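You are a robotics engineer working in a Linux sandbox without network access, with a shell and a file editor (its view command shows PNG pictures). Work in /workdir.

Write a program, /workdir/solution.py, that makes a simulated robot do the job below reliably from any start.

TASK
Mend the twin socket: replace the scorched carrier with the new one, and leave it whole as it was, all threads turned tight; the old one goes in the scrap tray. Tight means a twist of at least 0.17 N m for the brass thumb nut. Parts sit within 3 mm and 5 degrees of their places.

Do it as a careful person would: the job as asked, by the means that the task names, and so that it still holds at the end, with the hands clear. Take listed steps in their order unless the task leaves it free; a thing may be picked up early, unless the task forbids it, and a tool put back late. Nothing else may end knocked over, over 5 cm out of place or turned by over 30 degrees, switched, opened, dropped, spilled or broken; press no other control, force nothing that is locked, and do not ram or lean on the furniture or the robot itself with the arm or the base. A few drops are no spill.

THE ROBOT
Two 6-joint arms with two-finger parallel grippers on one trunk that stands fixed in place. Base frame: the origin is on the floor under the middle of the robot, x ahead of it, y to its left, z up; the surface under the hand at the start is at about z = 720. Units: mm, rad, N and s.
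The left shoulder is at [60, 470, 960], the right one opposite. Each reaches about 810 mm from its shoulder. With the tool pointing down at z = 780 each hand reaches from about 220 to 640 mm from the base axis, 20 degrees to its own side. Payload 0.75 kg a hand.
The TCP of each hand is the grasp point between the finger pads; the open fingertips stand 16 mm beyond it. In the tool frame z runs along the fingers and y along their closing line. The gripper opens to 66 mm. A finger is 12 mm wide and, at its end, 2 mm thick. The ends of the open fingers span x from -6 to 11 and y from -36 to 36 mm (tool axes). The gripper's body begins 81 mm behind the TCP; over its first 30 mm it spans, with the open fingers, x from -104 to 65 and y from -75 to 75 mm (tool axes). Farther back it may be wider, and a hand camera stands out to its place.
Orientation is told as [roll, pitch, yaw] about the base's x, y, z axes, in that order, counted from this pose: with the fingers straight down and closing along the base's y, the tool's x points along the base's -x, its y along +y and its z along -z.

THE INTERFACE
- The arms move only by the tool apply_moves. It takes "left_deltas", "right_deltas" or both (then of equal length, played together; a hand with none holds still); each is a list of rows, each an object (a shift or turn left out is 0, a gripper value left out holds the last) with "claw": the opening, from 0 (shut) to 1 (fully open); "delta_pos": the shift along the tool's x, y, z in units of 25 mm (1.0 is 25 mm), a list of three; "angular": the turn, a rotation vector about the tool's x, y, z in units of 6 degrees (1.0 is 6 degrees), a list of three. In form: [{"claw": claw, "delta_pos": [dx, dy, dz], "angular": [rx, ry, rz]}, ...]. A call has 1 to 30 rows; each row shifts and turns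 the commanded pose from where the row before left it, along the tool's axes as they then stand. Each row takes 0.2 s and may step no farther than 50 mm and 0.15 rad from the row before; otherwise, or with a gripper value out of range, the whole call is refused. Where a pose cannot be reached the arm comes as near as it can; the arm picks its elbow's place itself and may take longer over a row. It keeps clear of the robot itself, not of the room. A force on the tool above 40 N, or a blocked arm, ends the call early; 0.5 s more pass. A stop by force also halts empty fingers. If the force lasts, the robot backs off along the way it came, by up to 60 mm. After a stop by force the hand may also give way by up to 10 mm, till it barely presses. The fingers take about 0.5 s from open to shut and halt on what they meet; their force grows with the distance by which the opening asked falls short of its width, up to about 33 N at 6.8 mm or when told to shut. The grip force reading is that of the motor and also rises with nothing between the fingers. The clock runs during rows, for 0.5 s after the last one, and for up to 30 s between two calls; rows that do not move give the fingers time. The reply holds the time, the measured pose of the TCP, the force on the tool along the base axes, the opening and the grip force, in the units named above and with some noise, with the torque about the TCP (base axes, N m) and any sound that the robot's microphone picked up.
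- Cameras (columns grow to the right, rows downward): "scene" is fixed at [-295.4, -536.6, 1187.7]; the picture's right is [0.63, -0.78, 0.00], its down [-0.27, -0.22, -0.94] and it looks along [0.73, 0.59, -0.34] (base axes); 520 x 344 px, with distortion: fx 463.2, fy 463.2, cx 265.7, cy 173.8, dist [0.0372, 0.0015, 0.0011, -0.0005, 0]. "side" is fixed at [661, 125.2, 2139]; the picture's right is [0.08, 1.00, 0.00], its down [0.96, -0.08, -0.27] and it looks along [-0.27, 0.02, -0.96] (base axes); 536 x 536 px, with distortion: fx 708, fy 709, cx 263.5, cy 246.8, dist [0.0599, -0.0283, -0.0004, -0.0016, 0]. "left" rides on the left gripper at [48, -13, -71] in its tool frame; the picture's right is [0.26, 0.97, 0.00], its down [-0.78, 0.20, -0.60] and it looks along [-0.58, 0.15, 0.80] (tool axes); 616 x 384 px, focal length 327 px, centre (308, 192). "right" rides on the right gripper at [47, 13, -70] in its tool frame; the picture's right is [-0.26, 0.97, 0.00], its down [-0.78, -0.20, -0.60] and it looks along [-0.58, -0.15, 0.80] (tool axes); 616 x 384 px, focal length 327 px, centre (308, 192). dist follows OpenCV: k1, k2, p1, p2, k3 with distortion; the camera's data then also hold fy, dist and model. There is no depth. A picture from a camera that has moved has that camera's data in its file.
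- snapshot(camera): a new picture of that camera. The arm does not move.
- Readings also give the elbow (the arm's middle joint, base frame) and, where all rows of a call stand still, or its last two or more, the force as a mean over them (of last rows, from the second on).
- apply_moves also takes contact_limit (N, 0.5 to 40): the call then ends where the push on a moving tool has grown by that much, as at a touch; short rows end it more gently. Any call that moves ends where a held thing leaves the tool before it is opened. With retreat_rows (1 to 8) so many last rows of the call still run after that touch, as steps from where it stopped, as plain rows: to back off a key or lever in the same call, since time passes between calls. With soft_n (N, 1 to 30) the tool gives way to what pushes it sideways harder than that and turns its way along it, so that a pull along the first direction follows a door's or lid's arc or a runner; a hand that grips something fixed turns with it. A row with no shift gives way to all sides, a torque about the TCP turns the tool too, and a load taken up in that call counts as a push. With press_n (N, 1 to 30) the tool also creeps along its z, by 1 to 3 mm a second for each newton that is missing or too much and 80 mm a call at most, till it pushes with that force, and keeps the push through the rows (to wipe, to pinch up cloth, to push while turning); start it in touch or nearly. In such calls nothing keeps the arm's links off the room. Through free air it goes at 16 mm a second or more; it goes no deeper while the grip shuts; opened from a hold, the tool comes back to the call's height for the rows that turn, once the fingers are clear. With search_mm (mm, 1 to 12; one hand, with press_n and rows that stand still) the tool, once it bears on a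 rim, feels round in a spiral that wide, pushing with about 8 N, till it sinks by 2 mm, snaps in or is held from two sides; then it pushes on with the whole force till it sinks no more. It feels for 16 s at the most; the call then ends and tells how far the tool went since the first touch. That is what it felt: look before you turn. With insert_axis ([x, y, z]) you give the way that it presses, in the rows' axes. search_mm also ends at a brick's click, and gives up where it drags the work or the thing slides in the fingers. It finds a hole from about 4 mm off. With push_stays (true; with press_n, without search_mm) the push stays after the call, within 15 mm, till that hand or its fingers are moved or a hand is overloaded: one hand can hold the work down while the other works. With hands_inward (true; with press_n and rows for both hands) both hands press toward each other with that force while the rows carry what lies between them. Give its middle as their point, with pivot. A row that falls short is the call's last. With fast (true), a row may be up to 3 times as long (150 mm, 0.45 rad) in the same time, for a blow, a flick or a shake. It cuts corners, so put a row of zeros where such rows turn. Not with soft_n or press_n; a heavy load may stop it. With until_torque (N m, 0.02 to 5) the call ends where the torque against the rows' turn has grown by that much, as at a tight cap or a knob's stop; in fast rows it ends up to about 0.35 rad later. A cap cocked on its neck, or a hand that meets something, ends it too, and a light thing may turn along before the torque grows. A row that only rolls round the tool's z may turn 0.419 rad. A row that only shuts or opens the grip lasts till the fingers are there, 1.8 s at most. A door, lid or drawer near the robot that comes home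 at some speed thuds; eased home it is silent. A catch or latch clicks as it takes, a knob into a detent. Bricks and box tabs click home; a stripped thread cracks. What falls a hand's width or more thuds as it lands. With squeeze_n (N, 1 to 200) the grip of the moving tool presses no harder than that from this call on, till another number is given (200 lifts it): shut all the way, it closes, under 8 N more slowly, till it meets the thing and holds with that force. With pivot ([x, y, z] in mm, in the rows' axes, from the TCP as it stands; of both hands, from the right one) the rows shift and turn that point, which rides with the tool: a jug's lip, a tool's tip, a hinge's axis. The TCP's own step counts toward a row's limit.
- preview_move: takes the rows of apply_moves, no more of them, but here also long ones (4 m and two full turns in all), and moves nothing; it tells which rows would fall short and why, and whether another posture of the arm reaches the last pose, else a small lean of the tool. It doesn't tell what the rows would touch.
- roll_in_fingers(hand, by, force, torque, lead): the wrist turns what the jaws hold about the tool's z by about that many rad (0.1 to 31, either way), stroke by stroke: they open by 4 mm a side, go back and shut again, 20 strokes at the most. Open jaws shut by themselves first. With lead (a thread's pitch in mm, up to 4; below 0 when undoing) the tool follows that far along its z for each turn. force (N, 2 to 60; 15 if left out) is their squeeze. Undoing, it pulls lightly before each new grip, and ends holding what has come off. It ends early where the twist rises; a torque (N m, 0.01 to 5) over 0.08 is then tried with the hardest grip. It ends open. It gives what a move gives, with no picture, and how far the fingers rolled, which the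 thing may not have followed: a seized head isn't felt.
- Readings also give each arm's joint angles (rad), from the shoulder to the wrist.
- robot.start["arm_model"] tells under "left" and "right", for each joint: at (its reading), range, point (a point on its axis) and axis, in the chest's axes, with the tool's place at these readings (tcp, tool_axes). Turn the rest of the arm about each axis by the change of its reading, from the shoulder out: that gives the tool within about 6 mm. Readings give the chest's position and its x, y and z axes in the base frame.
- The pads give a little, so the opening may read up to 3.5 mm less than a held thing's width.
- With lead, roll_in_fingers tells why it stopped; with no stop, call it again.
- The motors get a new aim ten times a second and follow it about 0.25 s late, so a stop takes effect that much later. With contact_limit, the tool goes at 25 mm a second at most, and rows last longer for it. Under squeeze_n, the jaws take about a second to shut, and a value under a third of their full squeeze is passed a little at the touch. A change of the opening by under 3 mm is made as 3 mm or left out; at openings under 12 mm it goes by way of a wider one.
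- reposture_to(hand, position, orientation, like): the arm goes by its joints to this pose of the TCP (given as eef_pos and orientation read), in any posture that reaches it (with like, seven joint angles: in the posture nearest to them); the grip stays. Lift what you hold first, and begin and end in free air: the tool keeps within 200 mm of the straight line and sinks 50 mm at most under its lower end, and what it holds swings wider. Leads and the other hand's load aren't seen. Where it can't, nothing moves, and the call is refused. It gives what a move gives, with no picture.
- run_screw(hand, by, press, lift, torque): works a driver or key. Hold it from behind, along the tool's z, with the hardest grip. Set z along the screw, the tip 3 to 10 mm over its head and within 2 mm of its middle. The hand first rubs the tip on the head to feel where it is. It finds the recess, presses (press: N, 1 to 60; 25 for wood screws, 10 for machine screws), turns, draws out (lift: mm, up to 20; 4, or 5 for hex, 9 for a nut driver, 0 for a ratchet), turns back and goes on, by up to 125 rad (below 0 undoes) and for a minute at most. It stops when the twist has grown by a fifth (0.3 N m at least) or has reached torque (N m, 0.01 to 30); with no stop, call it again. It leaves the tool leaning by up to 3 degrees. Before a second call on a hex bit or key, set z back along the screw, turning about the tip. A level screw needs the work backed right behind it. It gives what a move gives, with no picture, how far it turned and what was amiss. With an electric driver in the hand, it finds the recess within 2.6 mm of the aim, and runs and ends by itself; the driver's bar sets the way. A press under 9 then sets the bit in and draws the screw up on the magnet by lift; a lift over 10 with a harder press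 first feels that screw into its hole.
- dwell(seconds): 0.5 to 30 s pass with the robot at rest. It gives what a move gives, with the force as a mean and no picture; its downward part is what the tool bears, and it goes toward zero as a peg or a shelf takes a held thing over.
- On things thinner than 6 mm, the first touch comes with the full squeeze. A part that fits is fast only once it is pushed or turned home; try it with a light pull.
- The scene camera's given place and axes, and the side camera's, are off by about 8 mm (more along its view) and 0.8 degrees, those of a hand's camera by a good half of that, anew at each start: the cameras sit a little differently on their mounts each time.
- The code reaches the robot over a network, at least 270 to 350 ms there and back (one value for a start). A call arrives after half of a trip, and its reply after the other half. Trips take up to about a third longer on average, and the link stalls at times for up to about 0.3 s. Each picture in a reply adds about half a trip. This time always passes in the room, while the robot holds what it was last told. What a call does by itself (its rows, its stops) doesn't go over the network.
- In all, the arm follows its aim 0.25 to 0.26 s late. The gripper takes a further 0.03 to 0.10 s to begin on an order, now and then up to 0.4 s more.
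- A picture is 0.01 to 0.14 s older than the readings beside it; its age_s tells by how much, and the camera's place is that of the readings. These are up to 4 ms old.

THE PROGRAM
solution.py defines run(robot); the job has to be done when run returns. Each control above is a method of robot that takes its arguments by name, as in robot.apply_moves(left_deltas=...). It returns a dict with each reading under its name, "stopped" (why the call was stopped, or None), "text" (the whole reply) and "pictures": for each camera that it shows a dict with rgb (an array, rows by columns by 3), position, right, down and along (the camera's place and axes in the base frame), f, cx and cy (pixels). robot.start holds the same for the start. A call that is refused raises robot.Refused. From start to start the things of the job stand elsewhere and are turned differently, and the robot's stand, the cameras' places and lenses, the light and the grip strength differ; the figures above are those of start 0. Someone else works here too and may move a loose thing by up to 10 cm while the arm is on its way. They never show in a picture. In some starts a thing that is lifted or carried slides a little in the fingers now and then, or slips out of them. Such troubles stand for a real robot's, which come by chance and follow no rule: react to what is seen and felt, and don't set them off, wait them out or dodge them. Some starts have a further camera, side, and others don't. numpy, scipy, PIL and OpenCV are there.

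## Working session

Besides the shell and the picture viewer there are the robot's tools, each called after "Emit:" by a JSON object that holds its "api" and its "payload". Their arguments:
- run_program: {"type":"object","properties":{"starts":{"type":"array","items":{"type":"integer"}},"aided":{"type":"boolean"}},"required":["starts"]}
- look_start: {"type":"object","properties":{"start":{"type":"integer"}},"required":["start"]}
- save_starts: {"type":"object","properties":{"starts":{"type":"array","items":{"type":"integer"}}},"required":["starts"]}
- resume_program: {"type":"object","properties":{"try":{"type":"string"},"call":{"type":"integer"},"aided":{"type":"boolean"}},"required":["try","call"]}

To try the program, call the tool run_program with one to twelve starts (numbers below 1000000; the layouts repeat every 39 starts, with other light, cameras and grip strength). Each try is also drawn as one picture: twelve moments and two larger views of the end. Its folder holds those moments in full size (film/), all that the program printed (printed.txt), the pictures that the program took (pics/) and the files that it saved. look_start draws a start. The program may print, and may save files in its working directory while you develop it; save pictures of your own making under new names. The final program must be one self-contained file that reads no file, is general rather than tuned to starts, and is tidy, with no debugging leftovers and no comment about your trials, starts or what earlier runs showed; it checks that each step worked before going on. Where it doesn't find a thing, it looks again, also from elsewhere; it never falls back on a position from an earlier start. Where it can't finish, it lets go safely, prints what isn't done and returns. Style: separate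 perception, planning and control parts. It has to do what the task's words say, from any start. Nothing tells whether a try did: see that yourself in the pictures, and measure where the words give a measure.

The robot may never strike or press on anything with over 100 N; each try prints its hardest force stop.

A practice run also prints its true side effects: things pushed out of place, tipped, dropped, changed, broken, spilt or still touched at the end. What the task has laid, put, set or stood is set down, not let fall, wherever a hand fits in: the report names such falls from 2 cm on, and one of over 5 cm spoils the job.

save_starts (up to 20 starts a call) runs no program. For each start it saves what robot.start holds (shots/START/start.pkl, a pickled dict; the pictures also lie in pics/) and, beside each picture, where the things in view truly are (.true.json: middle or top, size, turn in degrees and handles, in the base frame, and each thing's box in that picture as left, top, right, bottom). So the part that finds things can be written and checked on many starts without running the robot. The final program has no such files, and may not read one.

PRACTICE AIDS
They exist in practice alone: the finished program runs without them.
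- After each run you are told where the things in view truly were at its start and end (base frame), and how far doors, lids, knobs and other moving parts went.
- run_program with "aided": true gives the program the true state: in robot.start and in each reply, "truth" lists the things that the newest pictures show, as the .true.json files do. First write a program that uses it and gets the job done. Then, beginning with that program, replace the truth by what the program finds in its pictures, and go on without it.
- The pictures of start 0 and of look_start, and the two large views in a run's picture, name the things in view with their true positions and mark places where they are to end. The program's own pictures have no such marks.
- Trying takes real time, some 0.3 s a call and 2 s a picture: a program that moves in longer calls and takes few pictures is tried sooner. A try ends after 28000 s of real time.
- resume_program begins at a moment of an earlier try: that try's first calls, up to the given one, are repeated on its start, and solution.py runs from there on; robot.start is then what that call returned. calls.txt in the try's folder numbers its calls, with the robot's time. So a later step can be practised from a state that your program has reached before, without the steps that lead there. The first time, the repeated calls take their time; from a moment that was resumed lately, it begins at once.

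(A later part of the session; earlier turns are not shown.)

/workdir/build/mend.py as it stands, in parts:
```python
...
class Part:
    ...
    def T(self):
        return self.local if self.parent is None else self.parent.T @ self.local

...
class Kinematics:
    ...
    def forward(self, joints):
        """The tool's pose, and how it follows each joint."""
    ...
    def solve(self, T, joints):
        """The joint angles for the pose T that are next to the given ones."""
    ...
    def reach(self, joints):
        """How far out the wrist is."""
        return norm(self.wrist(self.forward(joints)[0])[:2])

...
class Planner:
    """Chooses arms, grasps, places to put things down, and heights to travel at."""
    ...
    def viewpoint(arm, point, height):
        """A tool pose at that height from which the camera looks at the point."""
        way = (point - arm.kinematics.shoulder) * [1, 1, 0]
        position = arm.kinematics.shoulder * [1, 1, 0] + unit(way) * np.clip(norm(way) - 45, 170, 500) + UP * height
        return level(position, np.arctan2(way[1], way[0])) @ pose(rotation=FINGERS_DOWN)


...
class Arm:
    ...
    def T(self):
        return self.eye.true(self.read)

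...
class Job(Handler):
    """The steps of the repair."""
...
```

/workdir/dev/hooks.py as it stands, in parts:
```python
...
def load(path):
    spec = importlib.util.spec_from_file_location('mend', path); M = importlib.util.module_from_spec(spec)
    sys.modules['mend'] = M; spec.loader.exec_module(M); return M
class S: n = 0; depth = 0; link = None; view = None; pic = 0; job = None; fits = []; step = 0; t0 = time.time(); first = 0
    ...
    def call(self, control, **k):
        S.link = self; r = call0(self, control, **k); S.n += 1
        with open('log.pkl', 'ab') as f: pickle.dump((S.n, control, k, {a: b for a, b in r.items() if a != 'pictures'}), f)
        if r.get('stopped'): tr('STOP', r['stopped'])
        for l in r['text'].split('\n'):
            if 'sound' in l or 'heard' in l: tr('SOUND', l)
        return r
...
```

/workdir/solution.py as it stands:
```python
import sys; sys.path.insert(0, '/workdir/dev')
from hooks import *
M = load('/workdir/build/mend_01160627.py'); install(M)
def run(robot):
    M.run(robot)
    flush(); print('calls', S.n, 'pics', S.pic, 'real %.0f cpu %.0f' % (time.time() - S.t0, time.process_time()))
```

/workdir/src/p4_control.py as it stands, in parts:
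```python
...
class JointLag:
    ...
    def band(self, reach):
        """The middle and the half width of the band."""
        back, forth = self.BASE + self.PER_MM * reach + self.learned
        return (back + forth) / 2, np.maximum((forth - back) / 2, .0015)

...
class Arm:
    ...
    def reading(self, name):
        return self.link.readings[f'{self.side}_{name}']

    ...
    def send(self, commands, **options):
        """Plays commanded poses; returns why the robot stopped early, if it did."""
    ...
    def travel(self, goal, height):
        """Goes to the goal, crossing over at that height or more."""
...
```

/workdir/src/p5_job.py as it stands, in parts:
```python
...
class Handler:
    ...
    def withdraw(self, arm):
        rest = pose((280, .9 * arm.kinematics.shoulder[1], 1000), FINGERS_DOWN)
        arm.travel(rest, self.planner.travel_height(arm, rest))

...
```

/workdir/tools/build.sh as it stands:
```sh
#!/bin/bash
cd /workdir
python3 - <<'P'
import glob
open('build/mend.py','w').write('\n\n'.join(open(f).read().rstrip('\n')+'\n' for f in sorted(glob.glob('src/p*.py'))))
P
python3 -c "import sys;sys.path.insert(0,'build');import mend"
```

```bash
cd /workdir; cat src/p3_planning.py; cat dev/hooks.py tools/mk.sh tools/t.py tools/ld.py
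```

```text
# ======================================================================================
# Planning
# ======================================================================================

FINGERTIP = 17.
LONGEST_REACH, NUT_REACH = 594., 582.
OUT_OF_REACH = 1e3


def rolled(T, angle):
    """The tool pose T after the last joint has turned on by the angle."""
    return T @ level((0, 0, 0), -angle)


def at_height(T, height):
    return shifted(T, UP * (height - T[2, 3]))


class Kinematics:
    """The six moving joints of an arm, in terms of the poses that the robot reads."""
    JOINTS = [0, 1, 3, 4, 5, 6]

    def __init__(self, start, side):
        model, chest = start['arm_model'][side], pose(start['chest position'], nearest_turn(np.array(start['chest axes']).T))
        self.zero = np.array(model['at'])[self.JOINTS]
        self.points = apply(chest, model['point'])[self.JOINTS]
        self.axes = unit(np.array(model['axis']) @ chest[:3, :3].T)[self.JOINTS]
        self.tool = chest @ pose(model['tcp'], nearest_turn(np.array(model['tool_axes']).T))
        self.shoulder, elbow, wrist = self.points[[1, 2, 4]]
        self.length, self.hand_length = norm(elbow - self.shoulder) + norm(wrist - elbow), norm(self.tool[:3, 3] - wrist)

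    def forward(self, joints):
        """The tool's pose, and how it follows each joint."""
        T, points, axes = np.eye(4), [], []
        for point, axis, angle in zip(self.points, self.axes, joints - self.zero):
            points.append(apply(T, point))
            axes.append(T[:3, :3] @ axis)
            R = turn(axis * angle)
            T = T @ pose(point - R @ point, R)
        T = T @ self.tool
        return T, np.c_[np.cross(axes, T[:3, 3] - points), axes].T

    def solve(self, T, joints):
        """The joint angles for the pose T that are next to the given ones."""
        weights = np.repeat([1., 200.], 3)
        for _ in range(50):
            reached, J = self.forward(joints)
            miss, J = gap(reached, T) * weights, J * weights[:, None]
            if np.abs(miss).max() < 1e-3:
                break
            step = np.linalg.solve(J.T @ J + np.eye(6), J.T @ miss)
            joints = joints + step / max(1, np.abs(step).max() / .3)
        return joints

    def wrist(self, T):
        """The way from the shoulder to the wrist."""
        return T[..., :3, 3] - self.hand_length * T[..., :3, 2] - self.shoulder

    def reach(self, joints):
        """How far out the wrist is."""
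        return norm(self.wrist(self.forward(joints)[0])[:2])

    def posture(self, T):
        """The wrist's distance from the shoulder, its bend and the hand's roll, for one pose or many."""
        wrist, fingers, closing = self.wrist(T), T[..., :3, 2], T[..., :3, 1]
        slope = np.arccos(np.minimum(norm(wrist) / self.length, 1)) - np.arcsin(unit(wrist)[..., 2])
        forearm = unit(wrist * [1, 1, 0]) * np.cos(slope)[..., None] - UP * np.sin(slope)[..., None]
        hinge = np.cross(forearm, fingers)
        bend = np.arctan2((hinge * unit(np.cross(UP, wrist))).sum(-1), (forearm * fingers).sum(-1))
        return norm(wrist), bend, np.arctan2((np.cross(closing, hinge) * fingers).sum(-1), (hinge * closing).sum(-1))

    def within_reach(self, T):
        wrist = self.wrist(T)
        return shifted(T, -unit(wrist) * max(0, norm(wrist) - LONGEST_REACH - 5))

    def path(self, A, B, step):
        """Poses along the straight way from A to B that keep the hand's roll within its range."""
        first, last = self.posture(A)[2], self.posture(B)[2]
        way = gap(rolled(A, -first), rolled(B, -last))
        count = int(np.ceil(max(norm(way[:3]) / step, norm(way[3:]) / .09, abs(last - first) / .11, 1)))
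        shares = np.arange(1, count + 1) / count
        if count > 1:
            shares = np.r_[.35 / count, shares[:-1], 1 - .3 / count, 1]
        return [self.within_reach(rolled(stepped(rolled(A, -first), way * share), first + (last - first) * share))
                for share in shares]


def grasps(part):
    """The tool's possible poses in the part's frame, and what their leans cost."""
    poses, costs = [], []
    for yaw, lean in itertools.product(part.turns, part.leans):
        R = turn(UP * yaw) @ FINGERS_DOWN @ turn(Y * lean)
        poses.append(pose(UP * (part.tip_height + 6) - R[:, 2] * (FINGERTIP - 6), R))
        costs.append((lean / (.35 if lean > 0 else .2)) ** 2)
    return np.array(poses), np.array(costs)


def hand_points(opening):
    """Points on the fingers, the gripper's body and the camera."""
    finger = np.vstack(FINGER_PIECES + [[(12, 13, -10), (-11, 13, -10)]]) + Y * opening / 2
    body = list(itertools.product((-104, -62, -20, 22, 65), (-75, -38, 0, 38, 75), (-81,)))
    return np.vstack([finger, finger * [1, -1, 1], body, [(48, 0, -52), (72, 0, -66)]])


class Planner:
    """Chooses arms, grasps, places to put things down, and heights to travel at."""

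    def __init__(self, scene, arms):
        self.scene, self.arms = scene, arms
        self.unfit = np.ones(TableMap.POINTS.shape[:2], np.float32)

    def map_table(self, views):
        """Notes what is bare table: the seen, plain stretch between the things that stand on it."""
        table = TableMap(views, TABLE + 3)
        corners = np.vstack([part.corners(part.T)[:, :2] for part in self.scene.standing()])
        corners = np.r_[corners, np.c_[np.full(len(corners), corners[:, 0].min()), corners[:, 1]]]
        cells = np.round((corners - TableMap.POINTS[0, 0]) / TableMap.CELL).astype(np.int32)
        between = cv2.fillConvexPoly(np.zeros(self.unfit.shape, np.uint8), cv2.convexHull(cells[:, ::-1].copy()), 1)
        beyond = cv2.distanceTransform(1 - between, cv2.DIST_L2, 3) * TableMap.CELL
        clutter = cv2.blur(table.kinds[..., STRANGE], (3, 3)) > .5
        self.unfit = np.maximum(np.maximum(clutter, .3 * ~table.seen), np.clip(beyond / 80, 0, 1)).astype(np.float32)

    def avoid(self, part, T):
        self.unfit[TableMap.covered(part, T, 5)] = 1

    def strain(self, arm, tools, part, apart=()):
        """What it costs to have the tool at each of these poses, working on the part among the others."""
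        distance, bend, roll = arm.kinematics.posture(arm.eye.as_read(tools))
        cost = (np.maximum(distance - 520, 0) / 30) ** 2 + (np.maximum(.7 - bend, 0) / .2) ** 2 + .05 * roll ** 2
        barred = (distance > LONGEST_REACH - 5) | (bend < .15) | (bend > 2.1) | (np.abs(roll) > 2.8)
        points = hand_points(part.opening) @ np.swapaxes(tools[..., :3, :3], -1, -2) + tools[..., None, :3, 3]
        for other in self.scene.standing():
            if other not in apart:
                local = np.abs(apply(inverse(other.T), points))
                cost = cost + 30 * (local < [other.size[0] / 2 + 8, other.size[1] / 2 + 8, other.height + 8]).all(-1).any(-1)
        return cost + OUT_OF_REACH * barred

    def grasp(self, part, goals=(), onto=None, arms=None, source=True):
        """The cheapest cost, arm and grasp for taking the part and setting it at one of the goals."""
        poses, leaning = grasps(part)
        options = []
        for arm in arms or self.arms:
            cost = leaning.copy()
            if source:
                cost += self.strain(arm, part.T @ poses, part, [part.root])
            if len(goals):
                cost += self.strain(arm, np.array(goals)[:, None] @ poses, part, [part.root, onto.root]).min(0)
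            options.append((cost.min(), arm, poses[cost.argmin()]))
        return min(options, key=lambda option: option[0])

    def seat(self, arm, part, onto, seats):
        """Of equal seats for a held part, the one that suits the arm best."""
        tools = onto.T @ np.array(seats) @ inverse(part.local)
        return seats[self.strain(arm, tools, part, [onto.root]).argmin()]

    def parking(self, arm, part, taker=None, worth=OUT_OF_REACH):
        """A free place on the table for a held part; worth is what it may cost to have it in the taker's reach."""
        crowded = np.zeros_like(self.unfit)
        for other in self.scene.standing():
            crowded[TableMap.covered(other, other.T, 10)] = 1
        places, costs = [], []
        for turned in np.radians(np.arange(-180, 180, 30)):
            yaw, cost = yaw_of(part.T) + turned, .1 * turned ** 2
            for grid, margin, weight in ((self.unfit, 12, 60), (self.unfit, 30, 8), (crowded, 15, 400), (crowded, 45, 15)):
                size = np.array(part.size[:2]) + 2 * margin
                stamp = TableMap.stamp(size, yaw, norm(size) / 2)
                cost = cost + weight * cv2.filter2D(grid, -1, stamp / stamp.sum(), borderType=cv2.BORDER_REPLICATE)
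            cost = (cost + norm(TableMap.POINTS - part.T[:2, 3]) / 250 + TableMap.POINTS[..., 0] / 200)[::4, ::4].ravel()
            for cell in np.argsort(cost)[:500]:
                places.append(level(np.r_[TableMap.POINTS[::4, ::4].reshape(-1, 2)[cell], TABLE], yaw))
                costs.append(cost[cell])
        places = np.array(places)
        costs = np.array(costs) + self.strain(arm, places @ inverse(part.local), part)
        if taker is not None:
            poses, leaning = grasps(part)
            costs += np.min([self.strain(taker, places @ grasp, part) + lean for grasp, lean in zip(poses, leaning)], axis=0).clip(0, worth)
        if costs.min() >= OUT_OF_REACH:
            raise DeadEnd(f'there is no place to put the {part.name} down')
        return places[costs.argmin()]

    def travel_height(self, arm, goal):
        """The tool's lowest height that takes the fingers and their load over all on the way."""
        here, load = arm.T, arm.held
        way = here[:3, 3] + np.linspace(0, 1, 30)[:, None] * (goal[:3, 3] - here[:3, 3])
        radius, below, top = 55., FINGERTIP + 12, TABLE + 15
        if load is not None:
            radius = max(radius, norm(np.array(load.size[:2])) / 2 + 15)
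            below = max(here[2, 3] - load.corners(load.T)[:, 2].min(), FINGERTIP)
        for other in self.scene.standing():
            outside = np.abs(apply(inverse(other.T), way)[:, :2]) - np.array(other.size[:2]) / 2
            if norm(np.maximum(outside, 0)).min() < radius:
                top = max(top, other.T[2, 3] + other.height)
        return top + 10 + below

    def nut_arm(self, nut, shift=np.zeros(3)):
        """The arm that is nearest to a nut's stud, and its wrist's distance when it works there."""
        tool = shifted(self.scene.block.T @ nut.seat @ pose(UP * 45, FINGERS_DOWN), shift)
        return min(((arm, norm(arm.kinematics.wrist(arm.eye.as_read(tool)))) for arm in self.arms), key=lambda pair: pair[1])

    def socket_shift(self):
        """The shortest slide of the socket that brings both nuts well within reach."""
        block = self.scene.block
        taken = self.unfit >= 1
        for other in self.scene.standing():
            taken |= TableMap.covered(other, other.T, 10)
        taken &= ~TableMap.covered(block, block.T, 22)

        def cost(shift):
            short = max(self.nut_arm(nut, shift)[1] for nut in self.scene.nuts) - (NUT_REACH - 8)
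            return norm(shift) + 20 * max(short, 0) + .3 * taken[TableMap.covered(block, shifted(block.T, shift), 5)].sum()
        return min((turn(UP * yaw) @ X * length for yaw in np.radians(range(90, 271, 15)) for length in range(10, 130, 8)), key=cost)

    @staticmethod
    def viewpoint(arm, point, height):
        """A tool pose at that height from which the camera looks at the point."""
        way = (point - arm.kinematics.shoulder) * [1, 1, 0]
        position = arm.kinematics.shoulder * [1, 1, 0] + unit(way) * np.clip(norm(way) - 45, 170, 500) + UP * height
        return level(position, np.arctan2(way[1], way[0])) @ pose(rotation=FINGERS_DOWN)

"""Development hooks: trace, overlays, checkpoints."""
import sys, pickle, time, functools, traceback, importlib.util
import numpy as np, cv2
np.set_printoptions(precision=1, suppress=True, linewidth=220)
def load(path):
    spec = importlib.util.spec_from_file_location('mend', path); M = importlib.util.module_from_spec(spec)
    sys.modules['mend'] = M; spec.loader.exec_module(M); return M
class S: n = 0; depth = 0; link = None; view = None; pic = 0; job = None; fits = []; step = 0; t0 = time.time(); first = 0
NAMES = {'socket': 'socket block', 'cover': 'socket cover', 'thumb nut': 'brass thumb nut'}
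def tr(*a):
    t = S.link.readings['time_s'] if S.link else 0
    with open('trace.txt', 'a') as f: print('%4d %6.1f' % (S.n, t), ' ' * S.depth, *a, file=f)
def truth(part):
    ts = [t for t in S.link.readings.get('truth', []) if t['name'] == NAMES.get(part.name, part.name) and 'centre' in t]
    if not ts or part.root.local is None: return ''
    T = part.T; c = T[:3, 3] + T[:3, 2] * (37 if part.name == 'socket' else part.size[2] / 2)
    t = min(ts, key=lambda t: np.linalg.norm(c - t['centre']))
    dy = (np.degrees(np.arctan2(T[1, 0], T[0, 0])) - t['yaw'] + 90) % 180 - 90
    return 'TRUE %s y%d t%d err %s %.1f' % ([int(v) for v in t['centre']], t['yaw'], t['tilt'], c - t['centre'], dy)
def fmt(a):
    if isinstance(a, np.ndarray): return str(a[:3, 3] if a.shape == (4, 4) else a) if a.size <= 16 else '..'
    if isinstance(a, (float, np.floating)): return '%.2f' % a
    if isinstance(a, (list, tuple)): return '[..]' if len(a) > 3 else '(' + ','.join(map(fmt, a)) + ')'
    return getattr(a, 'side', None) or getattr(a, 'name', None) or (str(a) if isinstance(a, (int, str, bool, np.bool_, type(None))) else type(a).__name__)
def state(arm):
    r = arm.reading
    return '%s at %s q7 %.2f F %s Mz %.2f w %.1f' % (arm.side[0], arm.T[:3, 3], r('joint angles')[6], np.array(r('ft_force')), r('moment')[2], arm.width)
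def flush():
    if S.view is None: return
    v = S.view; im = cv2.resize(v.rgb.astype(np.uint8), None, fx=1.5, fy=1.5, interpolation=cv2.INTER_CUBIC); lab = v.label
    for name, f in S.fits:
        lab += ' %s %.2f' % (name[:9], f.share)
        if not f.count: continue
        for uv, h in zip(v.project(f.outline.points @ f.T[:3, :3].T + f.T[:3, 3]), f.hit):
            x, y = ((uv + .5) * 1.5).astype(int); im[max(y, 0):max(y + 2, 0), max(x, 0):max(x + 2, 0)] = (0, 200, 255) if h > .4 else (255, 0, 255)
    cv2.putText(im, lab[:90], (4, 566), 0, .6, (255, 255, 0), 2)
    cv2.imwrite('v%03d.jpg' % v.index, im[..., ::-1], [1, 88])
def install(M):
    call0 = M.Link.call
    def call(self, control, **k):
        S.link = self; r = call0(self, control, **k); S.n += 1
        with open('log.pkl', 'ab') as f: pickle.dump((S.n, control, k, {a: b for a, b in r.items() if a != 'pictures'}), f)
        if r.get('stopped'): tr('STOP', r['stopped'])
        for l in r['text'].split('\n'):
            if 'sound' in l or 'heard' in l: tr('SOUND', l)
        return r
    M.Link.call = call
    M.Link.__getstate__ = lambda self: {'readings': None}
    look0 = M.Arm.look
    def look(self):
        flush(); v = look0(self); S.pic += 1; v.index = S.pic; v.label = '%d c%d' % (S.pic, S.n); S.view = v; S.fits = []
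        tr('look', S.pic, state(self))
        with open('views.pkl', 'ab') as f: pickle.dump((S.pic, S.n, self.side, {k: x for k, x in S.link.readings.items() if k != 'pictures'}, v.stated, v.focal, v.rgb.astype(np.uint8), pickle.dumps(S.job)), f)
        return v
    M.Arm.look = look
    locate0 = M.locate
    def locate(view, *a, **k):
        f = locate0(view, *a, **k); S.last = f; S.lastview = view; return f
    M.locate = locate
    def seeing(name):
        f0 = getattr(M.Scene, name)
        def f(self, view, part, *a, **k):
            before = part.local; S.last = None; t = time.time()
            ok = f0(self, view, part, *a, **k)
            fit = S.last
            if fit is not None and name != 'search' and S.lastview is S.view: S.fits.append((part.name, fit)); flush()
            d = '' if before is None or part.local is None else np.array(M.offset(before, part.local) * [1, 1, 1, 57.3, 57.3, 57.3])
            eye = getattr(view, 'eye', None)
            e = 'eye %s' % (M.gap(np.eye(4), eye.local) * [1, 1, 1, 57.3, 57.3, 57.3]) if name == 'track' else 'local %s' % (M.gap(np.eye(4), part.local)[:3]) if part.local is not None else ''
            tr(name, part.name, 'ok' if ok else 'FAIL', '%.2f/%d' % (fit.share, fit.count) if fit else '', 'd', d, e, truth(part))
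            return ok
        setattr(M.Scene, name, f)
    for n in ('track', 'measure', 'search'): seeing(n)
    def traced(cls, name, after=None, enter=True):
        f0 = getattr(cls, name)
        @functools.wraps(f0)
        def f(self, *a, **k):
            n0 = S.n
            if enter: tr('>' + name, *map(fmt, a))
            S.depth += 1
            try: r = f0(self, *a, **k)
            finally: S.depth -= 1
            if after: after(self, a, k, r, S.n - n0)
            return r
        setattr(cls, name, f)
    for cls in (M.Handler, M.Job):
        for n, v in list(vars(cls).items()):
            if callable(v) and not isinstance(v, staticmethod) and not n.startswith('_') and n not in ('steps', 'holder', 'observe', 'check_load', 'carry_out', 'go', 'keep_level_with', 'shut_on', 'take'): traced(cls, n)
    def held(arm): return truth(arm.held) if arm.held is not None else ''
    traced(M.Arm, 'settle', lambda s, a, k, r, n: n and tr('settle', n, 'left', M.gap(s.T, a[0]) * [1, 1, 1, 1e3, 1e3, 1e3]), False)
    traced(M.Arm, 'lower', lambda s, a, k, r, n: tr('lower', n, 'left', -M.gap(s.T, a[0]) * [1, 1, 1, 1e3, 1e3, 1e3], state(s), held(s)), False)
    traced(M.Arm, 'travel', lambda s, a, k, r, n: tr('travel', n, 'h %.0f' % a[1], 'left', M.gap(s.T, a[0])[:3], 'posture', np.array(s.kinematics.posture(s.read)), state(s)), False)
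    traced(M.Arm, 'grip', lambda s, a, k, r, n: tr('grip', a[0], state(s)), False)
    traced(M.Arm, 'rise', lambda s, a, k, r, n: tr('rise %.0f' % a[0], state(s), held(s)), False)
    traced(M.Arm, 'roll', lambda s, a, k, r, n: tr('roll', state(s), *[truth(x)[:28] for x in S.job.scene.nuts + [S.job.scene.block]]), False)
    for n in ('grasp', 'parking', 'socket_shift'): traced(M.Planner, n, lambda s, a, k, r, c, n=n: tr('plan', n, fmt(r), 'lean %.0f' % np.degrees(np.arccos(-r[2][2, 2])) if n == 'grasp' else ''), False)
    init0 = M.Job.__init__
    def init(self, robot):
        init0(self, robot); S.job = self; S.link = self.link
    M.Job.__init__ = init
    carry0 = M.Job.carry_out
    def carry(self, step):
        pickle.dump((self, S.n, S.step, S.pic), open('ck%02d.pkl' % S.step, 'wb'))
        tr('=== STEP', S.step, 'call', S.n, 'real %.0f cpu %.0f' % (time.time() - S.t0, time.process_time())); S.step += 1
        return carry0(self, step)
    M.Job.carry_out = carry
    T0 = M.Trouble.__init__
    def tinit(self, *a): T0(self, *a); tr('!!! TROUBLE', *a)
    M.Trouble.__init__ = tinit
def restore(robot, path):
    job, S.n, S.step, S.pic = pickle.load(open('/workdir/runs/' + path + '.pkl', 'rb'))
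    job.link.robot, job.link.readings = robot, robot.start; S.job, S.link = job, job.link
    return job
def resume(M, robot, path, last=None):
    job = restore(robot, path); first = S.step; steps0 = M.Job.steps
    M.Job.steps = lambda self: steps0(self)[first:last]
    cls = M.Job; M.Job = lambda robot: job
    try: M.run(robot)
    finally: M.Job = cls; flush()
#!/bin/bash
# mk.sh [body]  : builds, freezes a version, writes the dev wrapper as solution.py
cd /workdir; tools/build.sh || exit 1
v=build/mend_$(date +%d%H%M%S).py; cp build/mend.py $v
body=${1:-"M.run(robot)"}
cat > solution.py <<P
import sys; sys.path.insert(0, '/workdir/dev')
from hooks import *
M = load('/workdir/$v'); install(M)
def run(robot):
    $body
    flush(); print('calls', S.n, 'pics', S.pic, 'real %.0f cpu %.0f' % (time.time() - S.t0, time.process_time()))
P
import sys,glob,re
d=sorted(glob.glob('/workdir/runs/%s*'%sys.argv[1]))[-1]
a,b=(int(x) for x in sys.argv[2].split('-')) if len(sys.argv)>2 else (0,99999)
pat=sys.argv[3] if len(sys.argv)>3 else '.'
for l in open(d+'/trace.txt'):
    if a<=int(l.split()[0])<=b and re.search(pat,l):
        l=re.sub(r'\s+',' ',l).replace('[ ','[').replace(' ]',']'); l=re.sub(r'^ ?(\d+) [\d.]+ ',r'\1 ',l)
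        l=re.sub(r'(look \d+) .*',r'\1',l); l=re.sub(r' eye \[[^\]]*\]','',l); l=l.replace('-0. ','0 ').replace('. ',' ').replace('.]',']')
        print(l[:190])
import sys,pickle,glob,time
sys.path.insert(0,'/workdir/dev');sys.path.insert(0,'/workdir/tools')
import hooks
M=hooks.load('/workdir/build/mend.py');globals().update({k:v for k,v in vars(M).items() if not k.startswith('__')})
from mont import mont
np.set_printoptions(precision=1,suppress=True,linewidth=220)
def rundir(p): return sorted(glob.glob('/workdir/runs/%s*'%p))[-1]
def stream(path):
    with open(path,'rb') as f:
        while True:
            try: yield pickle.load(f)
            except EOFError: return
def log(p): return list(stream(rundir(p)+'/log.pkl'))
def views(p,which=None):
    """yields (index, job, arm, view) as they were just before the picture was used"""
    for i,n,side,r,stated,f,rgb,job in stream(rundir(p)+'/views.pkl'):
        if which is not None and i not in which: continue
        job=pickle.loads(job);job.link.readings=r;arm=[a for a in job.arms if a.side==side][0]
        pic=dict(rgb=rgb,f=f,cx=308,cy=192,position=stated[:3,3],right=stated[:3,0],down=stated[:3,1],along=stated[:3,2])
        yield i,job,arm,arm.eye.view(pic,arm.width)
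def draw(v,fits,scale=1.5,label=''):
    im=cv2.resize(v.rgb.astype(np.uint8),None,fx=scale,fy=scale,interpolation=cv2.INTER_CUBIC)
    for f in fits:
        label+=' %.2f'%f.share
        if not f.count: continue
        for uv,h in zip(v.project(apply(f.T,f.outline.points)),f.hit):
            x,y=((uv+.5)*scale).astype(int);im[max(y,0):max(y+2,0),max(x,0):max(x+2,0)]=(0,200,255) if h>.4 else (255,0,255)
    cv2.putText(im,label,(4,18),0,.6,(255,255,0),2)
    return im
def commands(L,side,K):
    """per call: commanded joints of each row, joints read before and after"""
    out=[];cmd=None;q=None
    def read(r): return pose(r[side+'_eef_pos'],Rotation.from_euler('xyz',r[side+'_orientation']).as_matrix()@FINGERS_DOWN)
    for n,c,k,r in L:
        if 'time_s' not in r: continue
        qa=K.solve(read(r),np.array(r[side+'_joint angles'])[K.JOINTS]);rows=[]
        if c=='reposture_to' and k['hand']==side: cmd=pose(k['position'],Rotation.from_euler('xyz',k['orientation']).as_matrix()@FINGERS_DOWN);rows=[K.solve(cmd,qa)]
        elif c=='apply_moves' and side+'_deltas' in k and cmd is not None:
            qq=q
            for row in k[side+'_deltas']:
                cmd=nudged(cmd,np.r_[np.array(row.get('delta_pos',[0,0,0]))*25,np.array(row.get('angular',[0,0,0]))*np.radians(6)]);qq=K.solve(cmd,qq);rows.append(qq)
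            if r['stopped']: cmd=read(r)
        if rows: out.append((n,np.array(rows),q,qa,r,k))
        q=qa
    return out
from scipy.spatial import cKDTree
def calibrate(build,par,free,data,iters=4,psd=1.5):
    """data: dicts with V, prior, doubt, blockers"""
    par=dict(par);p0=dict(par)
    for it in range(iters):
        for d in data:
            Md=build(par)
            f=locate(d['V'],Md,d['prior'],d['doubt'],d.get('blockers',()),swell=.3)
            d['T']=f.T;d['fit']=f
        if not free: break
        H=np.eye(len(free))/psd**2;g=-np.array([par[k]-p0[k] for k in free])/psd**2
        for d in data:
            V=d['V'];O=Outline(V,build(par),d['T'],d.get('blockers',()))
            if len(O.points)<10: continue
            at,cl=O.peaks(V,6);like=cl*np.exp(-.5*(at/(3.5 if it<iters-2 else 1.3))**2);j=like.argmax(1);w=like.max(1)*O.weight;a=at[np.arange(len(j)),j]
            def shift(p,T):
                Q=Outline(V,build(p),T,(),margin=-50);t=cKDTree(np.c_[Q.uv,Q.shape*1e3,Q.normal*20]);dist,i=t.query(np.c_[O.uv,O.shape*1e3,O.normal*20])
                return np.where(dist<15,((Q.uv[i]-O.uv)*Q.normal[i]).sum(1),0)
            J=[np.clip(shift({**par,k:par[k]+.05},d['T'])/.05,-8,8) for k in free]
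            e=np.r_[[.05]*3,[5e-4]*3]
            Jp=[((V.project(apply(nudged(d['T'],np.eye(6)[k]*e[k]),O.points))-O.uv)*O.normal).sum(1)/e[k] for k in range(6)]
            Jb=[np.array([0,1,0,-1,0,1.])[O.channel],np.isin(O.channel,(YELLOW,METAL))*1.]
            A=np.array(J+Jp+Jb).T;Hh=(A.T*w)@A/2;gg=A.T@(w*a)/2;n=len(free);P=np.linalg.inv(d['doubt'])
            Hh[n:n+6,n:n+6]+=P;gg[n:n+6]-=P@offset(d['prior'],d['T']);Hh[-2:,-2:]+=np.eye(2)/.3**2;K=Hh[:n,n:]@np.linalg.inv(Hh[n:,n:])
            H+=Hh[:n,:n]-K@Hh[n:,:n];g+=gg[:n]-K@gg[n:]
        for k,dx in zip(free,np.linalg.solve(H,g)):par[k]+=dx
    if free: print({k:(round(float(par[k]),2),round(float(s),2)) for k,s in zip(free,np.sqrt(np.diag(np.linalg.inv(H))))})
    print('share',[round(d['fit'].share,2) for d in data])
    return par
def crop(v,fits,at,scale=3,size=400,label=''):
    c=v.project(at)*scale;im=np.pad(draw(v,fits,scale),((size,size),(size,size),(0,0)))
    x,y=np.clip(c+size//2,0,np.array(im.shape[1::-1])-size).astype(int);im=im[y:y+size,x:x+size].copy()
    cv2.putText(im,label+' '.join(' %.2f'%f.share for f in fits),(4,18),0,.6,(255,255,0),2);return im
```

```bash
cd /workdir; cat > dev/exp1.py <<'P'
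from hooks import *
def go(M, robot):
    job = M.Job(robot); arm = job.arms[0]; K = arm.kinematics
    job.withdraw(job.arms[1])
    goal = M.Planner.viewpoint(arm, np.array([420., 150, 740]), 860)
    arm.travel(goal, 900)
    out = {}
    def cmd(qs):
        arm.send([K.forward(q)[0] for q in qs]); return qs[-1], arm.joints, np.array(arm.reading('joint angles'))[K.JOINTS]
    q0 = arm.joints; mid, half = arm.lag.band(K.reach(q0)); out['band'] = mid, half
    rec = []
    c = q0 + mid
    for w in (1, -1, 1, -1):
        c = arm.joints + mid + w * np.maximum(half - .003, 0)
        for i in range(20):
            c = c + w * .001; rec.append(cmd([c]))
    out['stair'] = rec
    rng = np.random.default_rng(0)
    for name, hold, n in (('d1', 1, 12), ('d2', 2, 8)):
        rec = []
        for t in range(7):
            c = q0 + mid + rng.normal(size=6) * .005
            A = half + .006
            rec.append(cmd([c + A * (-1) ** i * (1 - i / (1.5 * n)) for i in range(n) for _ in range(hold)] + [c]))
        out[name] = rec
    rec = []
    for t in range(8):
        c = q0 + mid + rng.normal(size=6) * .003 + half
        rec.append(cmd([c - 2 * half - .02] * 2 + [c - .02 + .02 * i / 6 for i in range(7)] + [c]))
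    out['ramp'] = rec
    pickle.dump(out, open('out.pkl', 'wb'))
P
tools/mk.sh "import exp1; exp1.go(M, robot)"
```

```text
(no output)
```

Emit:
{"api": "run_program", "payload": {"starts": [7,12], "aided": true}}

```text
start 7: the program ran to its end; ended at 174 s after 107 calls; force stops 0; side effects: none; picture: runs/017_start7/film.png
truly, at the start (base frame, mm): socket block middle [381.0, 194.0, 757.0], turned -73.0 degrees; new carrier middle [344.0, 386.0, 734.0], turned -21.0 degrees; socket cover middle [381.0, 194.0, 760.0], turned -73.0 degrees; contact bar middle [390.0, 197.0, 758.0], turned -73.0 degrees; brass thumb nut middle [364.0, 252.0, 786.0], turned -73.0 degrees; brass thumb nut middle [398.0, 137.0, 786.0], turned -73.0 degrees; scrap tray top [413.0, -138.0, 724.0], turned -72.0 degrees; spares board middle [392.0, 383.0, 723.0], turned -92.0 degrees; clothes peg middle [410.0, 30.0, 725.0], turned -85.0 degrees; scrap tray middle [413.0, -138.0, 734.0], turned -72.0 degrees; leaflet middle [626.0, 345.0, 853.0], turned -93.0 degrees; tape drawer middle [403.0, 331.0, 606.0], slid to 0.0 (shut 0.0, open 260.0); cream plug of the power strip middle [685.0, -35.0, 743.0], turned -139.0 degrees; tool drawer middle [403.0, -206.0, 606.0], slid to 0.0 (shut 0.0, open 260.0)
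truly, at the end (base frame, mm): socket block middle [381.0, 194.0, 757.0], turned -73.0 degrees; new carrier middle [344.0, 386.0, 734.0], turned -21.0 degrees; socket cover middle [381.0, 194.0, 760.0], turned -73.0 degrees; contact bar middle [390.0, 197.0, 758.0], turned -73.0 degrees; brass thumb nut middle [364.0, 252.0, 786.0], turned -73.0 degrees; brass thumb nut middle [398.0, 137.0, 786.0], turned -73.0 degrees; scrap tray top [413.0, -138.0, 724.0], turned -72.0 degrees; clothes peg middle [410.0, 30.0, 725.0], turned -85.0 degrees; spares board middle [392.0, 383.0, 723.0], turned -92.0 degrees; leaflet middle [626.0, 345.0, 853.0], turned -93.0 degrees; tape drawer middle [403.0, 331.0, 606.0], slid to 0.0 (shut 0.0, open 260.0); scrap tray middle [413.0, -138.0, 734.0], turned -72.0 degrees; cream plug of the power strip middle [685.0, -35.0, 743.0], turned -139.0 degrees
truly, parts that move: tape drawer slides from 0 (shut) to 260 (open) mm: 0 at the start, 0 to 0 on the way, 0 at the end; tool drawer slides from 0 (shut) to 260 (open) mm: 0 at the start, 0 to 0 on the way, 0 at the end
calls 107 pics 0 real 158 cpu 1

start 12: the program ran to its end; ended at 175 s after 107 calls; force stops 0; side effects: none; picture: runs/017_start12/film.png
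truly, at the start (base frame, mm): socket block middle [404.0, 238.0, 757.0], turned -93.0 degrees; new carrier middle [379.0, 404.0, 732.0], turned -67.0 degrees; socket cover middle [404.0, 238.0, 760.0], turned -93.0 degrees; contact bar middle [394.0, 239.0, 758.0], turned -93.0 degrees; contact bar middle [413.0, 238.0, 758.0], turned -93.0 degrees; brass thumb nut middle [407.0, 298.0, 786.0], turned -93.0 degrees; brass thumb nut middle [400.0, 178.0, 786.0], turned -93.0 degrees; scrap tray top [416.0, -98.0, 724.0], turned -65.0 degrees; clothes peg middle [410.0, 80.0, 725.0], turned -85.0 degrees; scrap tray middle [416.0, -98.0, 734.0], turned -65.0 degrees; spares board middle [440.0, 433.0, 723.0], turned -76.0 degrees; tape drawer middle [403.0, 381.0, 606.0], slid to 0.0 (shut 0.0, open 260.0); leaflet middle [694.0, 455.0, 853.0], turned -106.0 degrees; tool drawer middle [403.0, -156.0, 606.0], slid to 0.0 (shut 0.0, open 260.0)
truly, at the end (base frame, mm): socket block middle [404.0, 238.0, 757.0], turned -93.0 degrees; new carrier middle [379.0, 404.0, 732.0], turned -67.0 degrees; socket cover middle [404.0, 238.0, 760.0], turned -93.0 degrees; contact bar middle [394.0, 239.0, 758.0], turned -93.0 degrees; contact bar middle [413.0, 238.0, 758.0], turned -93.0 degrees; brass thumb nut middle [407.0, 298.0, 786.0], turned -93.0 degrees; brass thumb nut middle [400.0, 178.0, 786.0], turned -93.0 degrees; scrap tray top [416.0, -98.0, 724.0], turned -65.0 degrees; clothes peg middle [410.0, 80.0, 725.0], turned -85.0 degrees; spares board middle [440.0, 433.0, 723.0], turned -76.0 degrees; scrap tray middle [416.0, -98.0, 734.0], turned -65.0 degrees; tape drawer middle [403.0, 381.0, 606.0], slid to 0.0 (shut 0.0, open 260.0); cream plug of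 the power strip middle [685.0, 15.0, 743.0], turned -139.0 degrees; leaflet middle [694.0, 455.0, 853.0], turned -106.0 degrees; tool drawer middle [403.0, -156.0, 606.0], slid to 0.0 (shut 0.0, open 260.0)
truly, parts that move: tape drawer slides from 0 (shut) to 260 (open) mm: 0 at the start, 0 to 0 on the way, 0 at the end; tool drawer slides from 0 (shut) to 260 (open) mm: 0 at the start, 0 to 0 on the way, 0 at the end
calls 107 pics 0 real 160 cpu 1
```

```bash
cd /workdir; cat > /tmp/a.py <<'P'
import pickle,numpy as np
np.set_printoptions(precision=1,suppress=True,linewidth=220)
for run in ('017_start7','017_start12'):
    o=pickle.load(open('runs/%s/out.pkl'%run,'rb'));print(run,'band',o['band'][0]*1e3,o['band'][1]*1e3)
    R=np.array(o['stair'])*1e3
    for j in range(6):
        print('j',j)
        for s in range(3):
            r=R[20*s:20*s+20];print('  lag',' '.join('%5.1f'%x for x in (r[:,0]-r[:,1])[:,j]))
    for k in('d1','d2','ramp'):
        R=np.array(o[k])*1e3;l=R[:,0]-R[:,1];print(k,'mean',l.mean(0),'sd',l.std(0))
P
python3 /tmp/a.py
```

```text
017_start7 band [ -0.3 -21.3  -8.1   0.    1.2  -0.9] [ 1.7 18.8  8.6  2.5  1.8  2.9]
j 0
  lag   0.0   0.7   1.4   1.0   1.8   2.1   2.7   1.3   1.1   1.5   1.7   1.2   1.7   1.5   1.2  -0.5   0.5  -1.0  -1.6  -0.1
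  lag  -1.2  -2.6  -2.9  -5.2  -5.0  -6.0  -2.6  -2.8  -3.7  -3.9  -3.5  -2.1  -1.9  -1.3  -0.5  -2.3  -2.4  -1.9  -2.1  -0.4
  lag   1.1   2.2  -0.5   0.1   0.7   1.2  -0.1  -0.0   0.2   1.0   1.0   1.9   0.9  -0.0  -0.6  -0.8  -0.4   0.9   1.9  -0.1
j 1
  lag  -4.2  -3.9  -6.0  -5.7  -5.4  -4.5  -5.2  -4.5  -3.4  -7.7  -6.6  -6.2  -5.5  -6.5  -5.7  -4.4  -3.8  -7.5  -6.6  -5.8
  lag -37.3 -39.2 -39.3 -39.5 -39.8 -41.8 -38.6 -39.7 -40.0 -40.7 -40.8 -41.4 -42.5 -42.0 -41.7 -42.8 -43.7 -43.3 -44.1 -42.8
  lag  -6.1 -12.0 -11.1 -10.1  -8.7 -10.1  -8.9  -8.9  -8.5  -7.0  -9.3  -9.3  -9.3  -7.9  -9.5  -8.9 -12.2 -12.4 -11.2 -11.2
j 2
  lag  -5.8  -6.0  -4.8  -4.2  -2.8  -3.7  -4.1  -3.3  -3.8  -1.2  -0.7   0.6  -0.4  -0.0   0.1  -3.5  -5.1  -3.1  -2.3  -1.9
  lag -13.0  -8.5  -9.0  -9.2  -8.1  -5.1  -7.7  -7.3  -7.7  -7.5  -8.9  -7.3  -4.3  -5.8  -7.0  -3.4  -2.3  -2.2  -2.0  -3.0
  lag   0.5   2.8   3.5   4.0   3.2   4.5   4.3   6.3   7.1   5.6   7.1   7.8   6.8   4.4   4.7   5.1   5.1   7.4   7.2   5.8
j 3
  lag   1.0   0.8   1.8   2.8   3.8   2.4   3.4   4.3   5.3  -0.8   0.2   2.3   0.8   1.7   2.6   3.3   2.0   2.8   3.6   1.9
  lag  -0.7   0.6  -0.1   3.4   2.6   3.9  -0.1  -1.0   0.3  -0.7  -1.6  -0.3  -0.8  -1.8  -2.7  -1.4  -2.4  -2.2  -3.2  -3.1
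  lag  -1.3  -0.3   0.7   1.7   0.3   1.3   2.3   3.3   4.2   5.2   0.3   1.3   2.2   3.0   4.0   4.9  -0.3  -0.5   0.4   2.4
j 4
  lag   4.2   5.1   2.1   2.2   2.5   3.4   4.5   4.1   6.4  -1.8  -0.4  -1.0   1.3   0.9   2.0   2.4   5.4   2.1   3.4   3.3
  lag   1.7  -2.9  -1.4  -2.0  -2.8  -6.9   2.5   0.3  -2.2  -3.6  -3.2  -6.1  -4.3  -4.2  -4.3  -4.7  -8.0  -7.5  -8.9  -3.3
  lag  -0.2  -3.5  -2.2  -0.7   1.7  -0.1   1.9   1.0   0.7   3.7   0.6   0.9   1.8   3.9   3.3   3.2  -0.4  -1.4   0.6   1.9
j 5
  lag  -0.6   0.7   1.4   1.0   1.8   1.2   1.9   0.5   2.4   4.1   4.3   5.3   2.0   2.8   2.6   1.1   2.3   2.8   2.3  -0.9
  lag   0.1  -2.5  -0.9  -5.4  -5.3  -7.4  -2.4  -2.7  -4.8  -5.0  -4.7  -6.4   2.7   3.2   4.0   3.0   0.9   0.9   0.7   1.8
  lag   1.6   0.7   0.0   0.6   0.4   0.9  -0.3   1.7   1.9   2.7   1.6   3.5   1.6   0.7   2.2   2.0   0.3   2.2   1.2   0.7
d1 mean [  0.4 -27.   -2.9   0.4   1.7   0.5] sd [1.7 2.4 1.9 1.8 1.6 1.9]
d2 mean [ -0.4 -23.9  -4.6   0.2   3.4   1.1] sd [1.6 1.9 3.2 1.8 1.6 2.6]
ramp mean [ 0.7 -6.1  0.6  2.8  7.1  1.9] sd [1.9 1.7 2.6 1.3 2.4 5. ]
017_start12 band [  0.  -22.2  -6.6   0.   -0.3  -0.9] [ 2.  18.   9.6  2.5  3.3  2.9]
j 0
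  lag   0.9   2.0   2.9   2.4   2.7   3.7   1.3   2.1   0.7   1.4   1.6   3.4   1.4   2.7   3.1   2.5   2.5   2.3   3.4   4.0
  lag  -1.5  -1.0  -1.8  -2.3  -3.2  -2.3  -2.6  -3.7  -4.2  -5.1  -3.7  -4.4  -4.1  -2.0  -2.5  -2.8  -3.2  -2.7  -1.5  -2.1
  lag   0.8   1.3   2.2   0.4   1.1   2.0   2.2   1.3   1.6   2.0   0.5   0.1   1.5   2.1   3.0   0.1  -0.1   1.1   1.0  -0.3
j 1
  lag  -6.1  -6.8  -5.5  -6.5  -5.5  -5.7  -7.4  -5.0  -6.0  -4.7  -4.6  -9.0  -8.2  -7.4  -6.9 -10.7 -11.2  -9.3  -8.5  -7.0
  lag -41.2 -42.3 -42.3 -42.7 -42.2 -42.4 -42.4 -44.2 -42.9 -43.9 -43.7 -43.9 -43.2 -44.4 -44.5 -44.6 -45.1 -44.7 -43.0 -43.6
  lag  -7.6 -10.8 -12.4 -12.1 -11.9 -12.2 -11.5 -11.2 -10.6  -9.3  -8.0 -10.4  -9.0  -8.7  -7.0  -9.6  -8.9  -7.9  -7.6  -7.0
j 2
  lag  -0.4  -0.5  -0.7  -0.8  -0.8  -1.0   1.0  -2.4   0.5  -0.2  -0.9   0.6  -1.4  -1.3  -0.3   0.2   1.9   0.5   0.1  -0.1
  lag  -5.4  -2.5  -2.7  -2.3  -3.2  -5.2  -4.3  -2.7  -3.6  -2.6   1.1   0.6   1.2   0.1  -1.2  -1.9  -2.1  -2.7  -3.2  -3.8
  lag   1.0   2.5   3.3   5.1   2.7   1.5   2.6   1.0   1.4   1.6   0.4   1.9   1.9   2.5   0.3   3.6   4.7   1.8   2.9   4.2
j 3
  lag   1.0   2.0   3.0   4.0  -0.8   0.2   1.1   2.0   4.2   5.1   7.2  -1.3   1.8  -1.9   0.2   0.8   1.6   2.6  -1.1  -0.1
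  lag  -1.0  -4.0   1.9  -1.1  -1.9  -2.9  -3.8   1.1   0.2  -0.7  -1.6  -2.6  -3.4  -4.4  -5.4  -1.7  -0.4  -1.4  -3.5  -4.5
  lag  -2.5  -1.5  -0.5   0.5   1.4   2.4   3.3   4.3   1.7   2.8   3.7   4.2   0.6   1.6  -2.1  -0.3   0.6   0.4   3.4   4.3
j 4
  lag   2.2   1.0   2.9   0.9   3.0   1.4   2.1   5.0   2.2   4.6   5.2  -2.8   2.5   3.6   3.1   0.4   0.3   2.8   4.4   4.2
  lag  -4.3  -4.2  -5.1  -6.0  -1.6  -0.5  -1.4  -4.3  -1.7  -3.7  -5.6  -7.9   2.8   2.0   1.4   1.1   0.9  -3.9   1.0   0.1
  lag   1.4   0.0  -1.1  -2.2   2.9  -4.6  -3.4   1.0   2.0   3.5   4.4  -2.6   0.1   2.2   5.8   0.1   0.3   3.3  -2.2  -1.1
j 5
  lag   0.0   1.1   2.0   1.6   2.7   3.6   1.3   2.1   2.2   2.9   2.5   2.0  -1.0   0.6   0.5  -2.0  -1.9  -2.1   0.3   1.8
  lag  -4.4  -1.0  -5.1  -2.6  -1.6  -2.6  -3.0  -3.0  -4.5  -4.5  -3.2  -3.9  -3.5  -1.5  -2.0  -1.6  -5.1  -6.6  -3.9  -4.4
  lag  -0.4   0.1   1.1  -0.8  -0.0   0.8   1.0   0.2   0.3   2.6   2.2  -6.0  -2.4  -1.7  -0.5  -3.8  -4.1  -2.2  -3.4  -4.6
d1 mean [  0.2 -30.    4.1   0.2  -2.5   0.6] sd [1.6 2.3 1.7 1.4 1.8 1.9]
d2 mean [  0.5 -27.7   4.8   1.   -1.3   0.1] sd [1.7 2.  3.1 1.2 2.2 1.8]
ramp mean [ 3.2 -6.2  4.8  0.2  1.1  2.4] sd [1.2 2.4 2.9 1.7 2.9 2.7]
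```

```bash
cd /workdir; cat > dev/exp1.py <<'P'
from hooks import *
from scipy.spatial.transform import Rotation
def go(M, robot):
    job = M.Job(robot); arm = job.arms[0]; K = arm.kinematics
    job.withdraw(job.arms[1])
    goal = M.Planner.viewpoint(arm, np.array([420., 150, 740]), 860)
    arm.travel(goal, 900)
    out = {}
    def rec(name): out.setdefault(name, []).append((K.solve(arm.command, arm.joints), arm.joints, np.array(arm.reading('joint angles'))[K.JOINTS]))
    def raw(rows, **k): job.link.call('apply_moves', left_deltas=rows, **k)
    def absolute(T):
        o = Rotation.from_matrix(T[:3, :3] @ M.FINGERS_DOWN).as_euler('xyz')
        r = job.link.call('reposture_to', hand='left', position=T[:3, 3].tolist(), orientation=o.tolist(), like=arm.reading('joint angles')); arm.command = T
        return r
    for i in range(8): raw([{'delta_pos': [0, 0, 0]}]); rec('zero')
    for i in range(12): raw([{'delta_pos': [1e-3 * (-1) ** i, 0, 0]}]); rec('tiny')
    for i in range(8): raw([{'delta_pos': [1e-3 * (-1) ** j, 0, 0]} for j in range(10)]); rec('tiny10')
    for i in range(10): r = absolute(arm.command); rec('abs')
    print(r['text'])
    c = K.solve(arm.command, arm.joints)
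    for i in range(20): c = c + .001; absolute(K.forward(c)[0]); rec('abs_stair')
    for i in range(12): raw([{'delta_pos': [0, 0, .02 * (-1) ** i]}]); rec('z.5')
    for i in range(12): raw([{'angular': [0, 0, .1 * (-1) ** i]}]); rec('roll')
    for i in range(12): raw([{'delta_pos': [0, 0, .02 * (-1) ** i]}], contact_limit=30); rec('z.5 contact')
    pickle.dump(out, open('out.pkl', 'wb'))
P
tools/mk.sh "import exp1; exp1.go(M, robot)"; cat > /tmp/a.py <<'P'
import pickle,numpy as np,sys,glob
np.set_printoptions(precision=1,suppress=True,linewidth=220)
o=pickle.load(open(sorted(glob.glob('runs/*/out.pkl'))[-1],'rb'))
for k,R in o.items():
    R=np.array(R)*1e3;print(k)
    for j in range(6): print('  ',j,' '.join('%5.1f'%x for x in (R[:,0]-R[:,1])[:,j]))
P
```

```text
(no output)
```

Emit:
{"api": "run_program", "payload": {"starts": [7], "aided": true}}

```text
start 7: the program ran to its end; ended at 125 s after 99 calls; force stops 0; side effects: none; picture: runs/018_start7/film.png
truly, at the start (base frame, mm): socket block middle [381.0, 194.0, 757.0], turned -73.0 degrees; new carrier middle [344.0, 386.0, 734.0], turned -21.0 degrees; socket cover middle [381.0, 194.0, 760.0], turned -73.0 degrees; contact bar middle [390.0, 197.0, 758.0], turned -73.0 degrees; brass thumb nut middle [364.0, 252.0, 786.0], turned -73.0 degrees; brass thumb nut middle [398.0, 137.0, 786.0], turned -73.0 degrees; scrap tray top [413.0, -138.0, 724.0], turned -72.0 degrees; spares board middle [392.0, 383.0, 723.0], turned -92.0 degrees; clothes peg middle [410.0, 30.0, 725.0], turned -85.0 degrees; scrap tray middle [413.0, -138.0, 734.0], turned -72.0 degrees; leaflet middle [626.0, 345.0, 853.0], turned -93.0 degrees; tape drawer middle [403.0, 331.0, 606.0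], slid to 0.0 (shut 0.0, open 260.0); cream plug of the power strip middle [685.0, -35.0, 743.0], turned -139.0 degrees; tool drawer middle [403.0, -206.0, 606.0], slid to 0.0 (shut 0.0, open 260.0)
truly, at the end (base frame, mm): socket block middle [381.0, 194.0, 757.0], turned -73.0 degrees; new carrier middle [344.0, 386.0, 734.0], turned -21.0 degrees; socket cover middle [381.0, 194.0, 760.0], turned -73.0 degrees; contact bar middle [390.0, 197.0, 758.0], turned -73.0 degrees; brass thumb nut middle [364.0, 252.0, 786.0], turned -73.0 degrees; brass thumb nut middle [398.0, 137.0, 786.0], turned -73.0 degrees; scrap tray top [413.0, -138.0, 724.0], turned -72.0 degrees; clothes peg middle [410.0, 30.0, 725.0], turned -85.0 degrees; spares board middle [392.0, 383.0, 723.0], turned -92.0 degrees; tape drawer middle [403.0, 331.0, 606.0], slid to 0.0 (shut 0.0, open 260.0); leaflet middle [626.0, 345.0, 853.0], turned -93.0 degrees; scrap tray middle [413.0, -138.0, 734.0], turned -72.0 degrees; cream plug of the power strip middle [685.0, -35.0, 743.0], turned -139.0 degrees
truly, parts that move: tape drawer slides from 0 (shut) to 260 (open) mm: 0 at the start, 0 to 0 on the way, 0 at the end; tool drawer slides from 0 (shut) to 260 (open) mm: 0 at the start, 0 to 0 on the way, 0 at the end
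time_s: 65.8
left_eef_pos: [383.6, 181.2, 854.5]
left_orientation: [0.002, 0.01, -0.733]
left_ft_force: [-2.0, 1.8, 0.8]
left_moment: [-0.03, 0.01, 0.05]
left_gripper_width: 66.1
left_gripper_force: 0.1
left_joint angles: [0.73, 0.428, 0.0, 1.684, -0.002, 1.042, -0.003]
left_elbow: [192.9, 351.0, 1207.8]
right_eef_pos: [278.4, -424.3, 999.2]
right_orientation: [-0.002, -0.002, -0.001]
right_ft_force: [2.2, 0.2, -0.6]
right_moment: [0.0, -0.03, -0.02]
right_gripper_width: 66.1
right_gripper_force: 0.0
right_joint angles: [0.208, -0.431, 0.0, 2.197, -0.002, 1.374, 0.209]
right_elbow: [-9.9, -485.1, 1256.8]
chest position: [0.1, -0.1, 960.0]
chest axes: [[1.0, 0.0, 0.0], [0.0, 1.0, 0.0], [0.0, 0.0, 1.0]]
calls 99 pics 0 real 111 cpu 1
```

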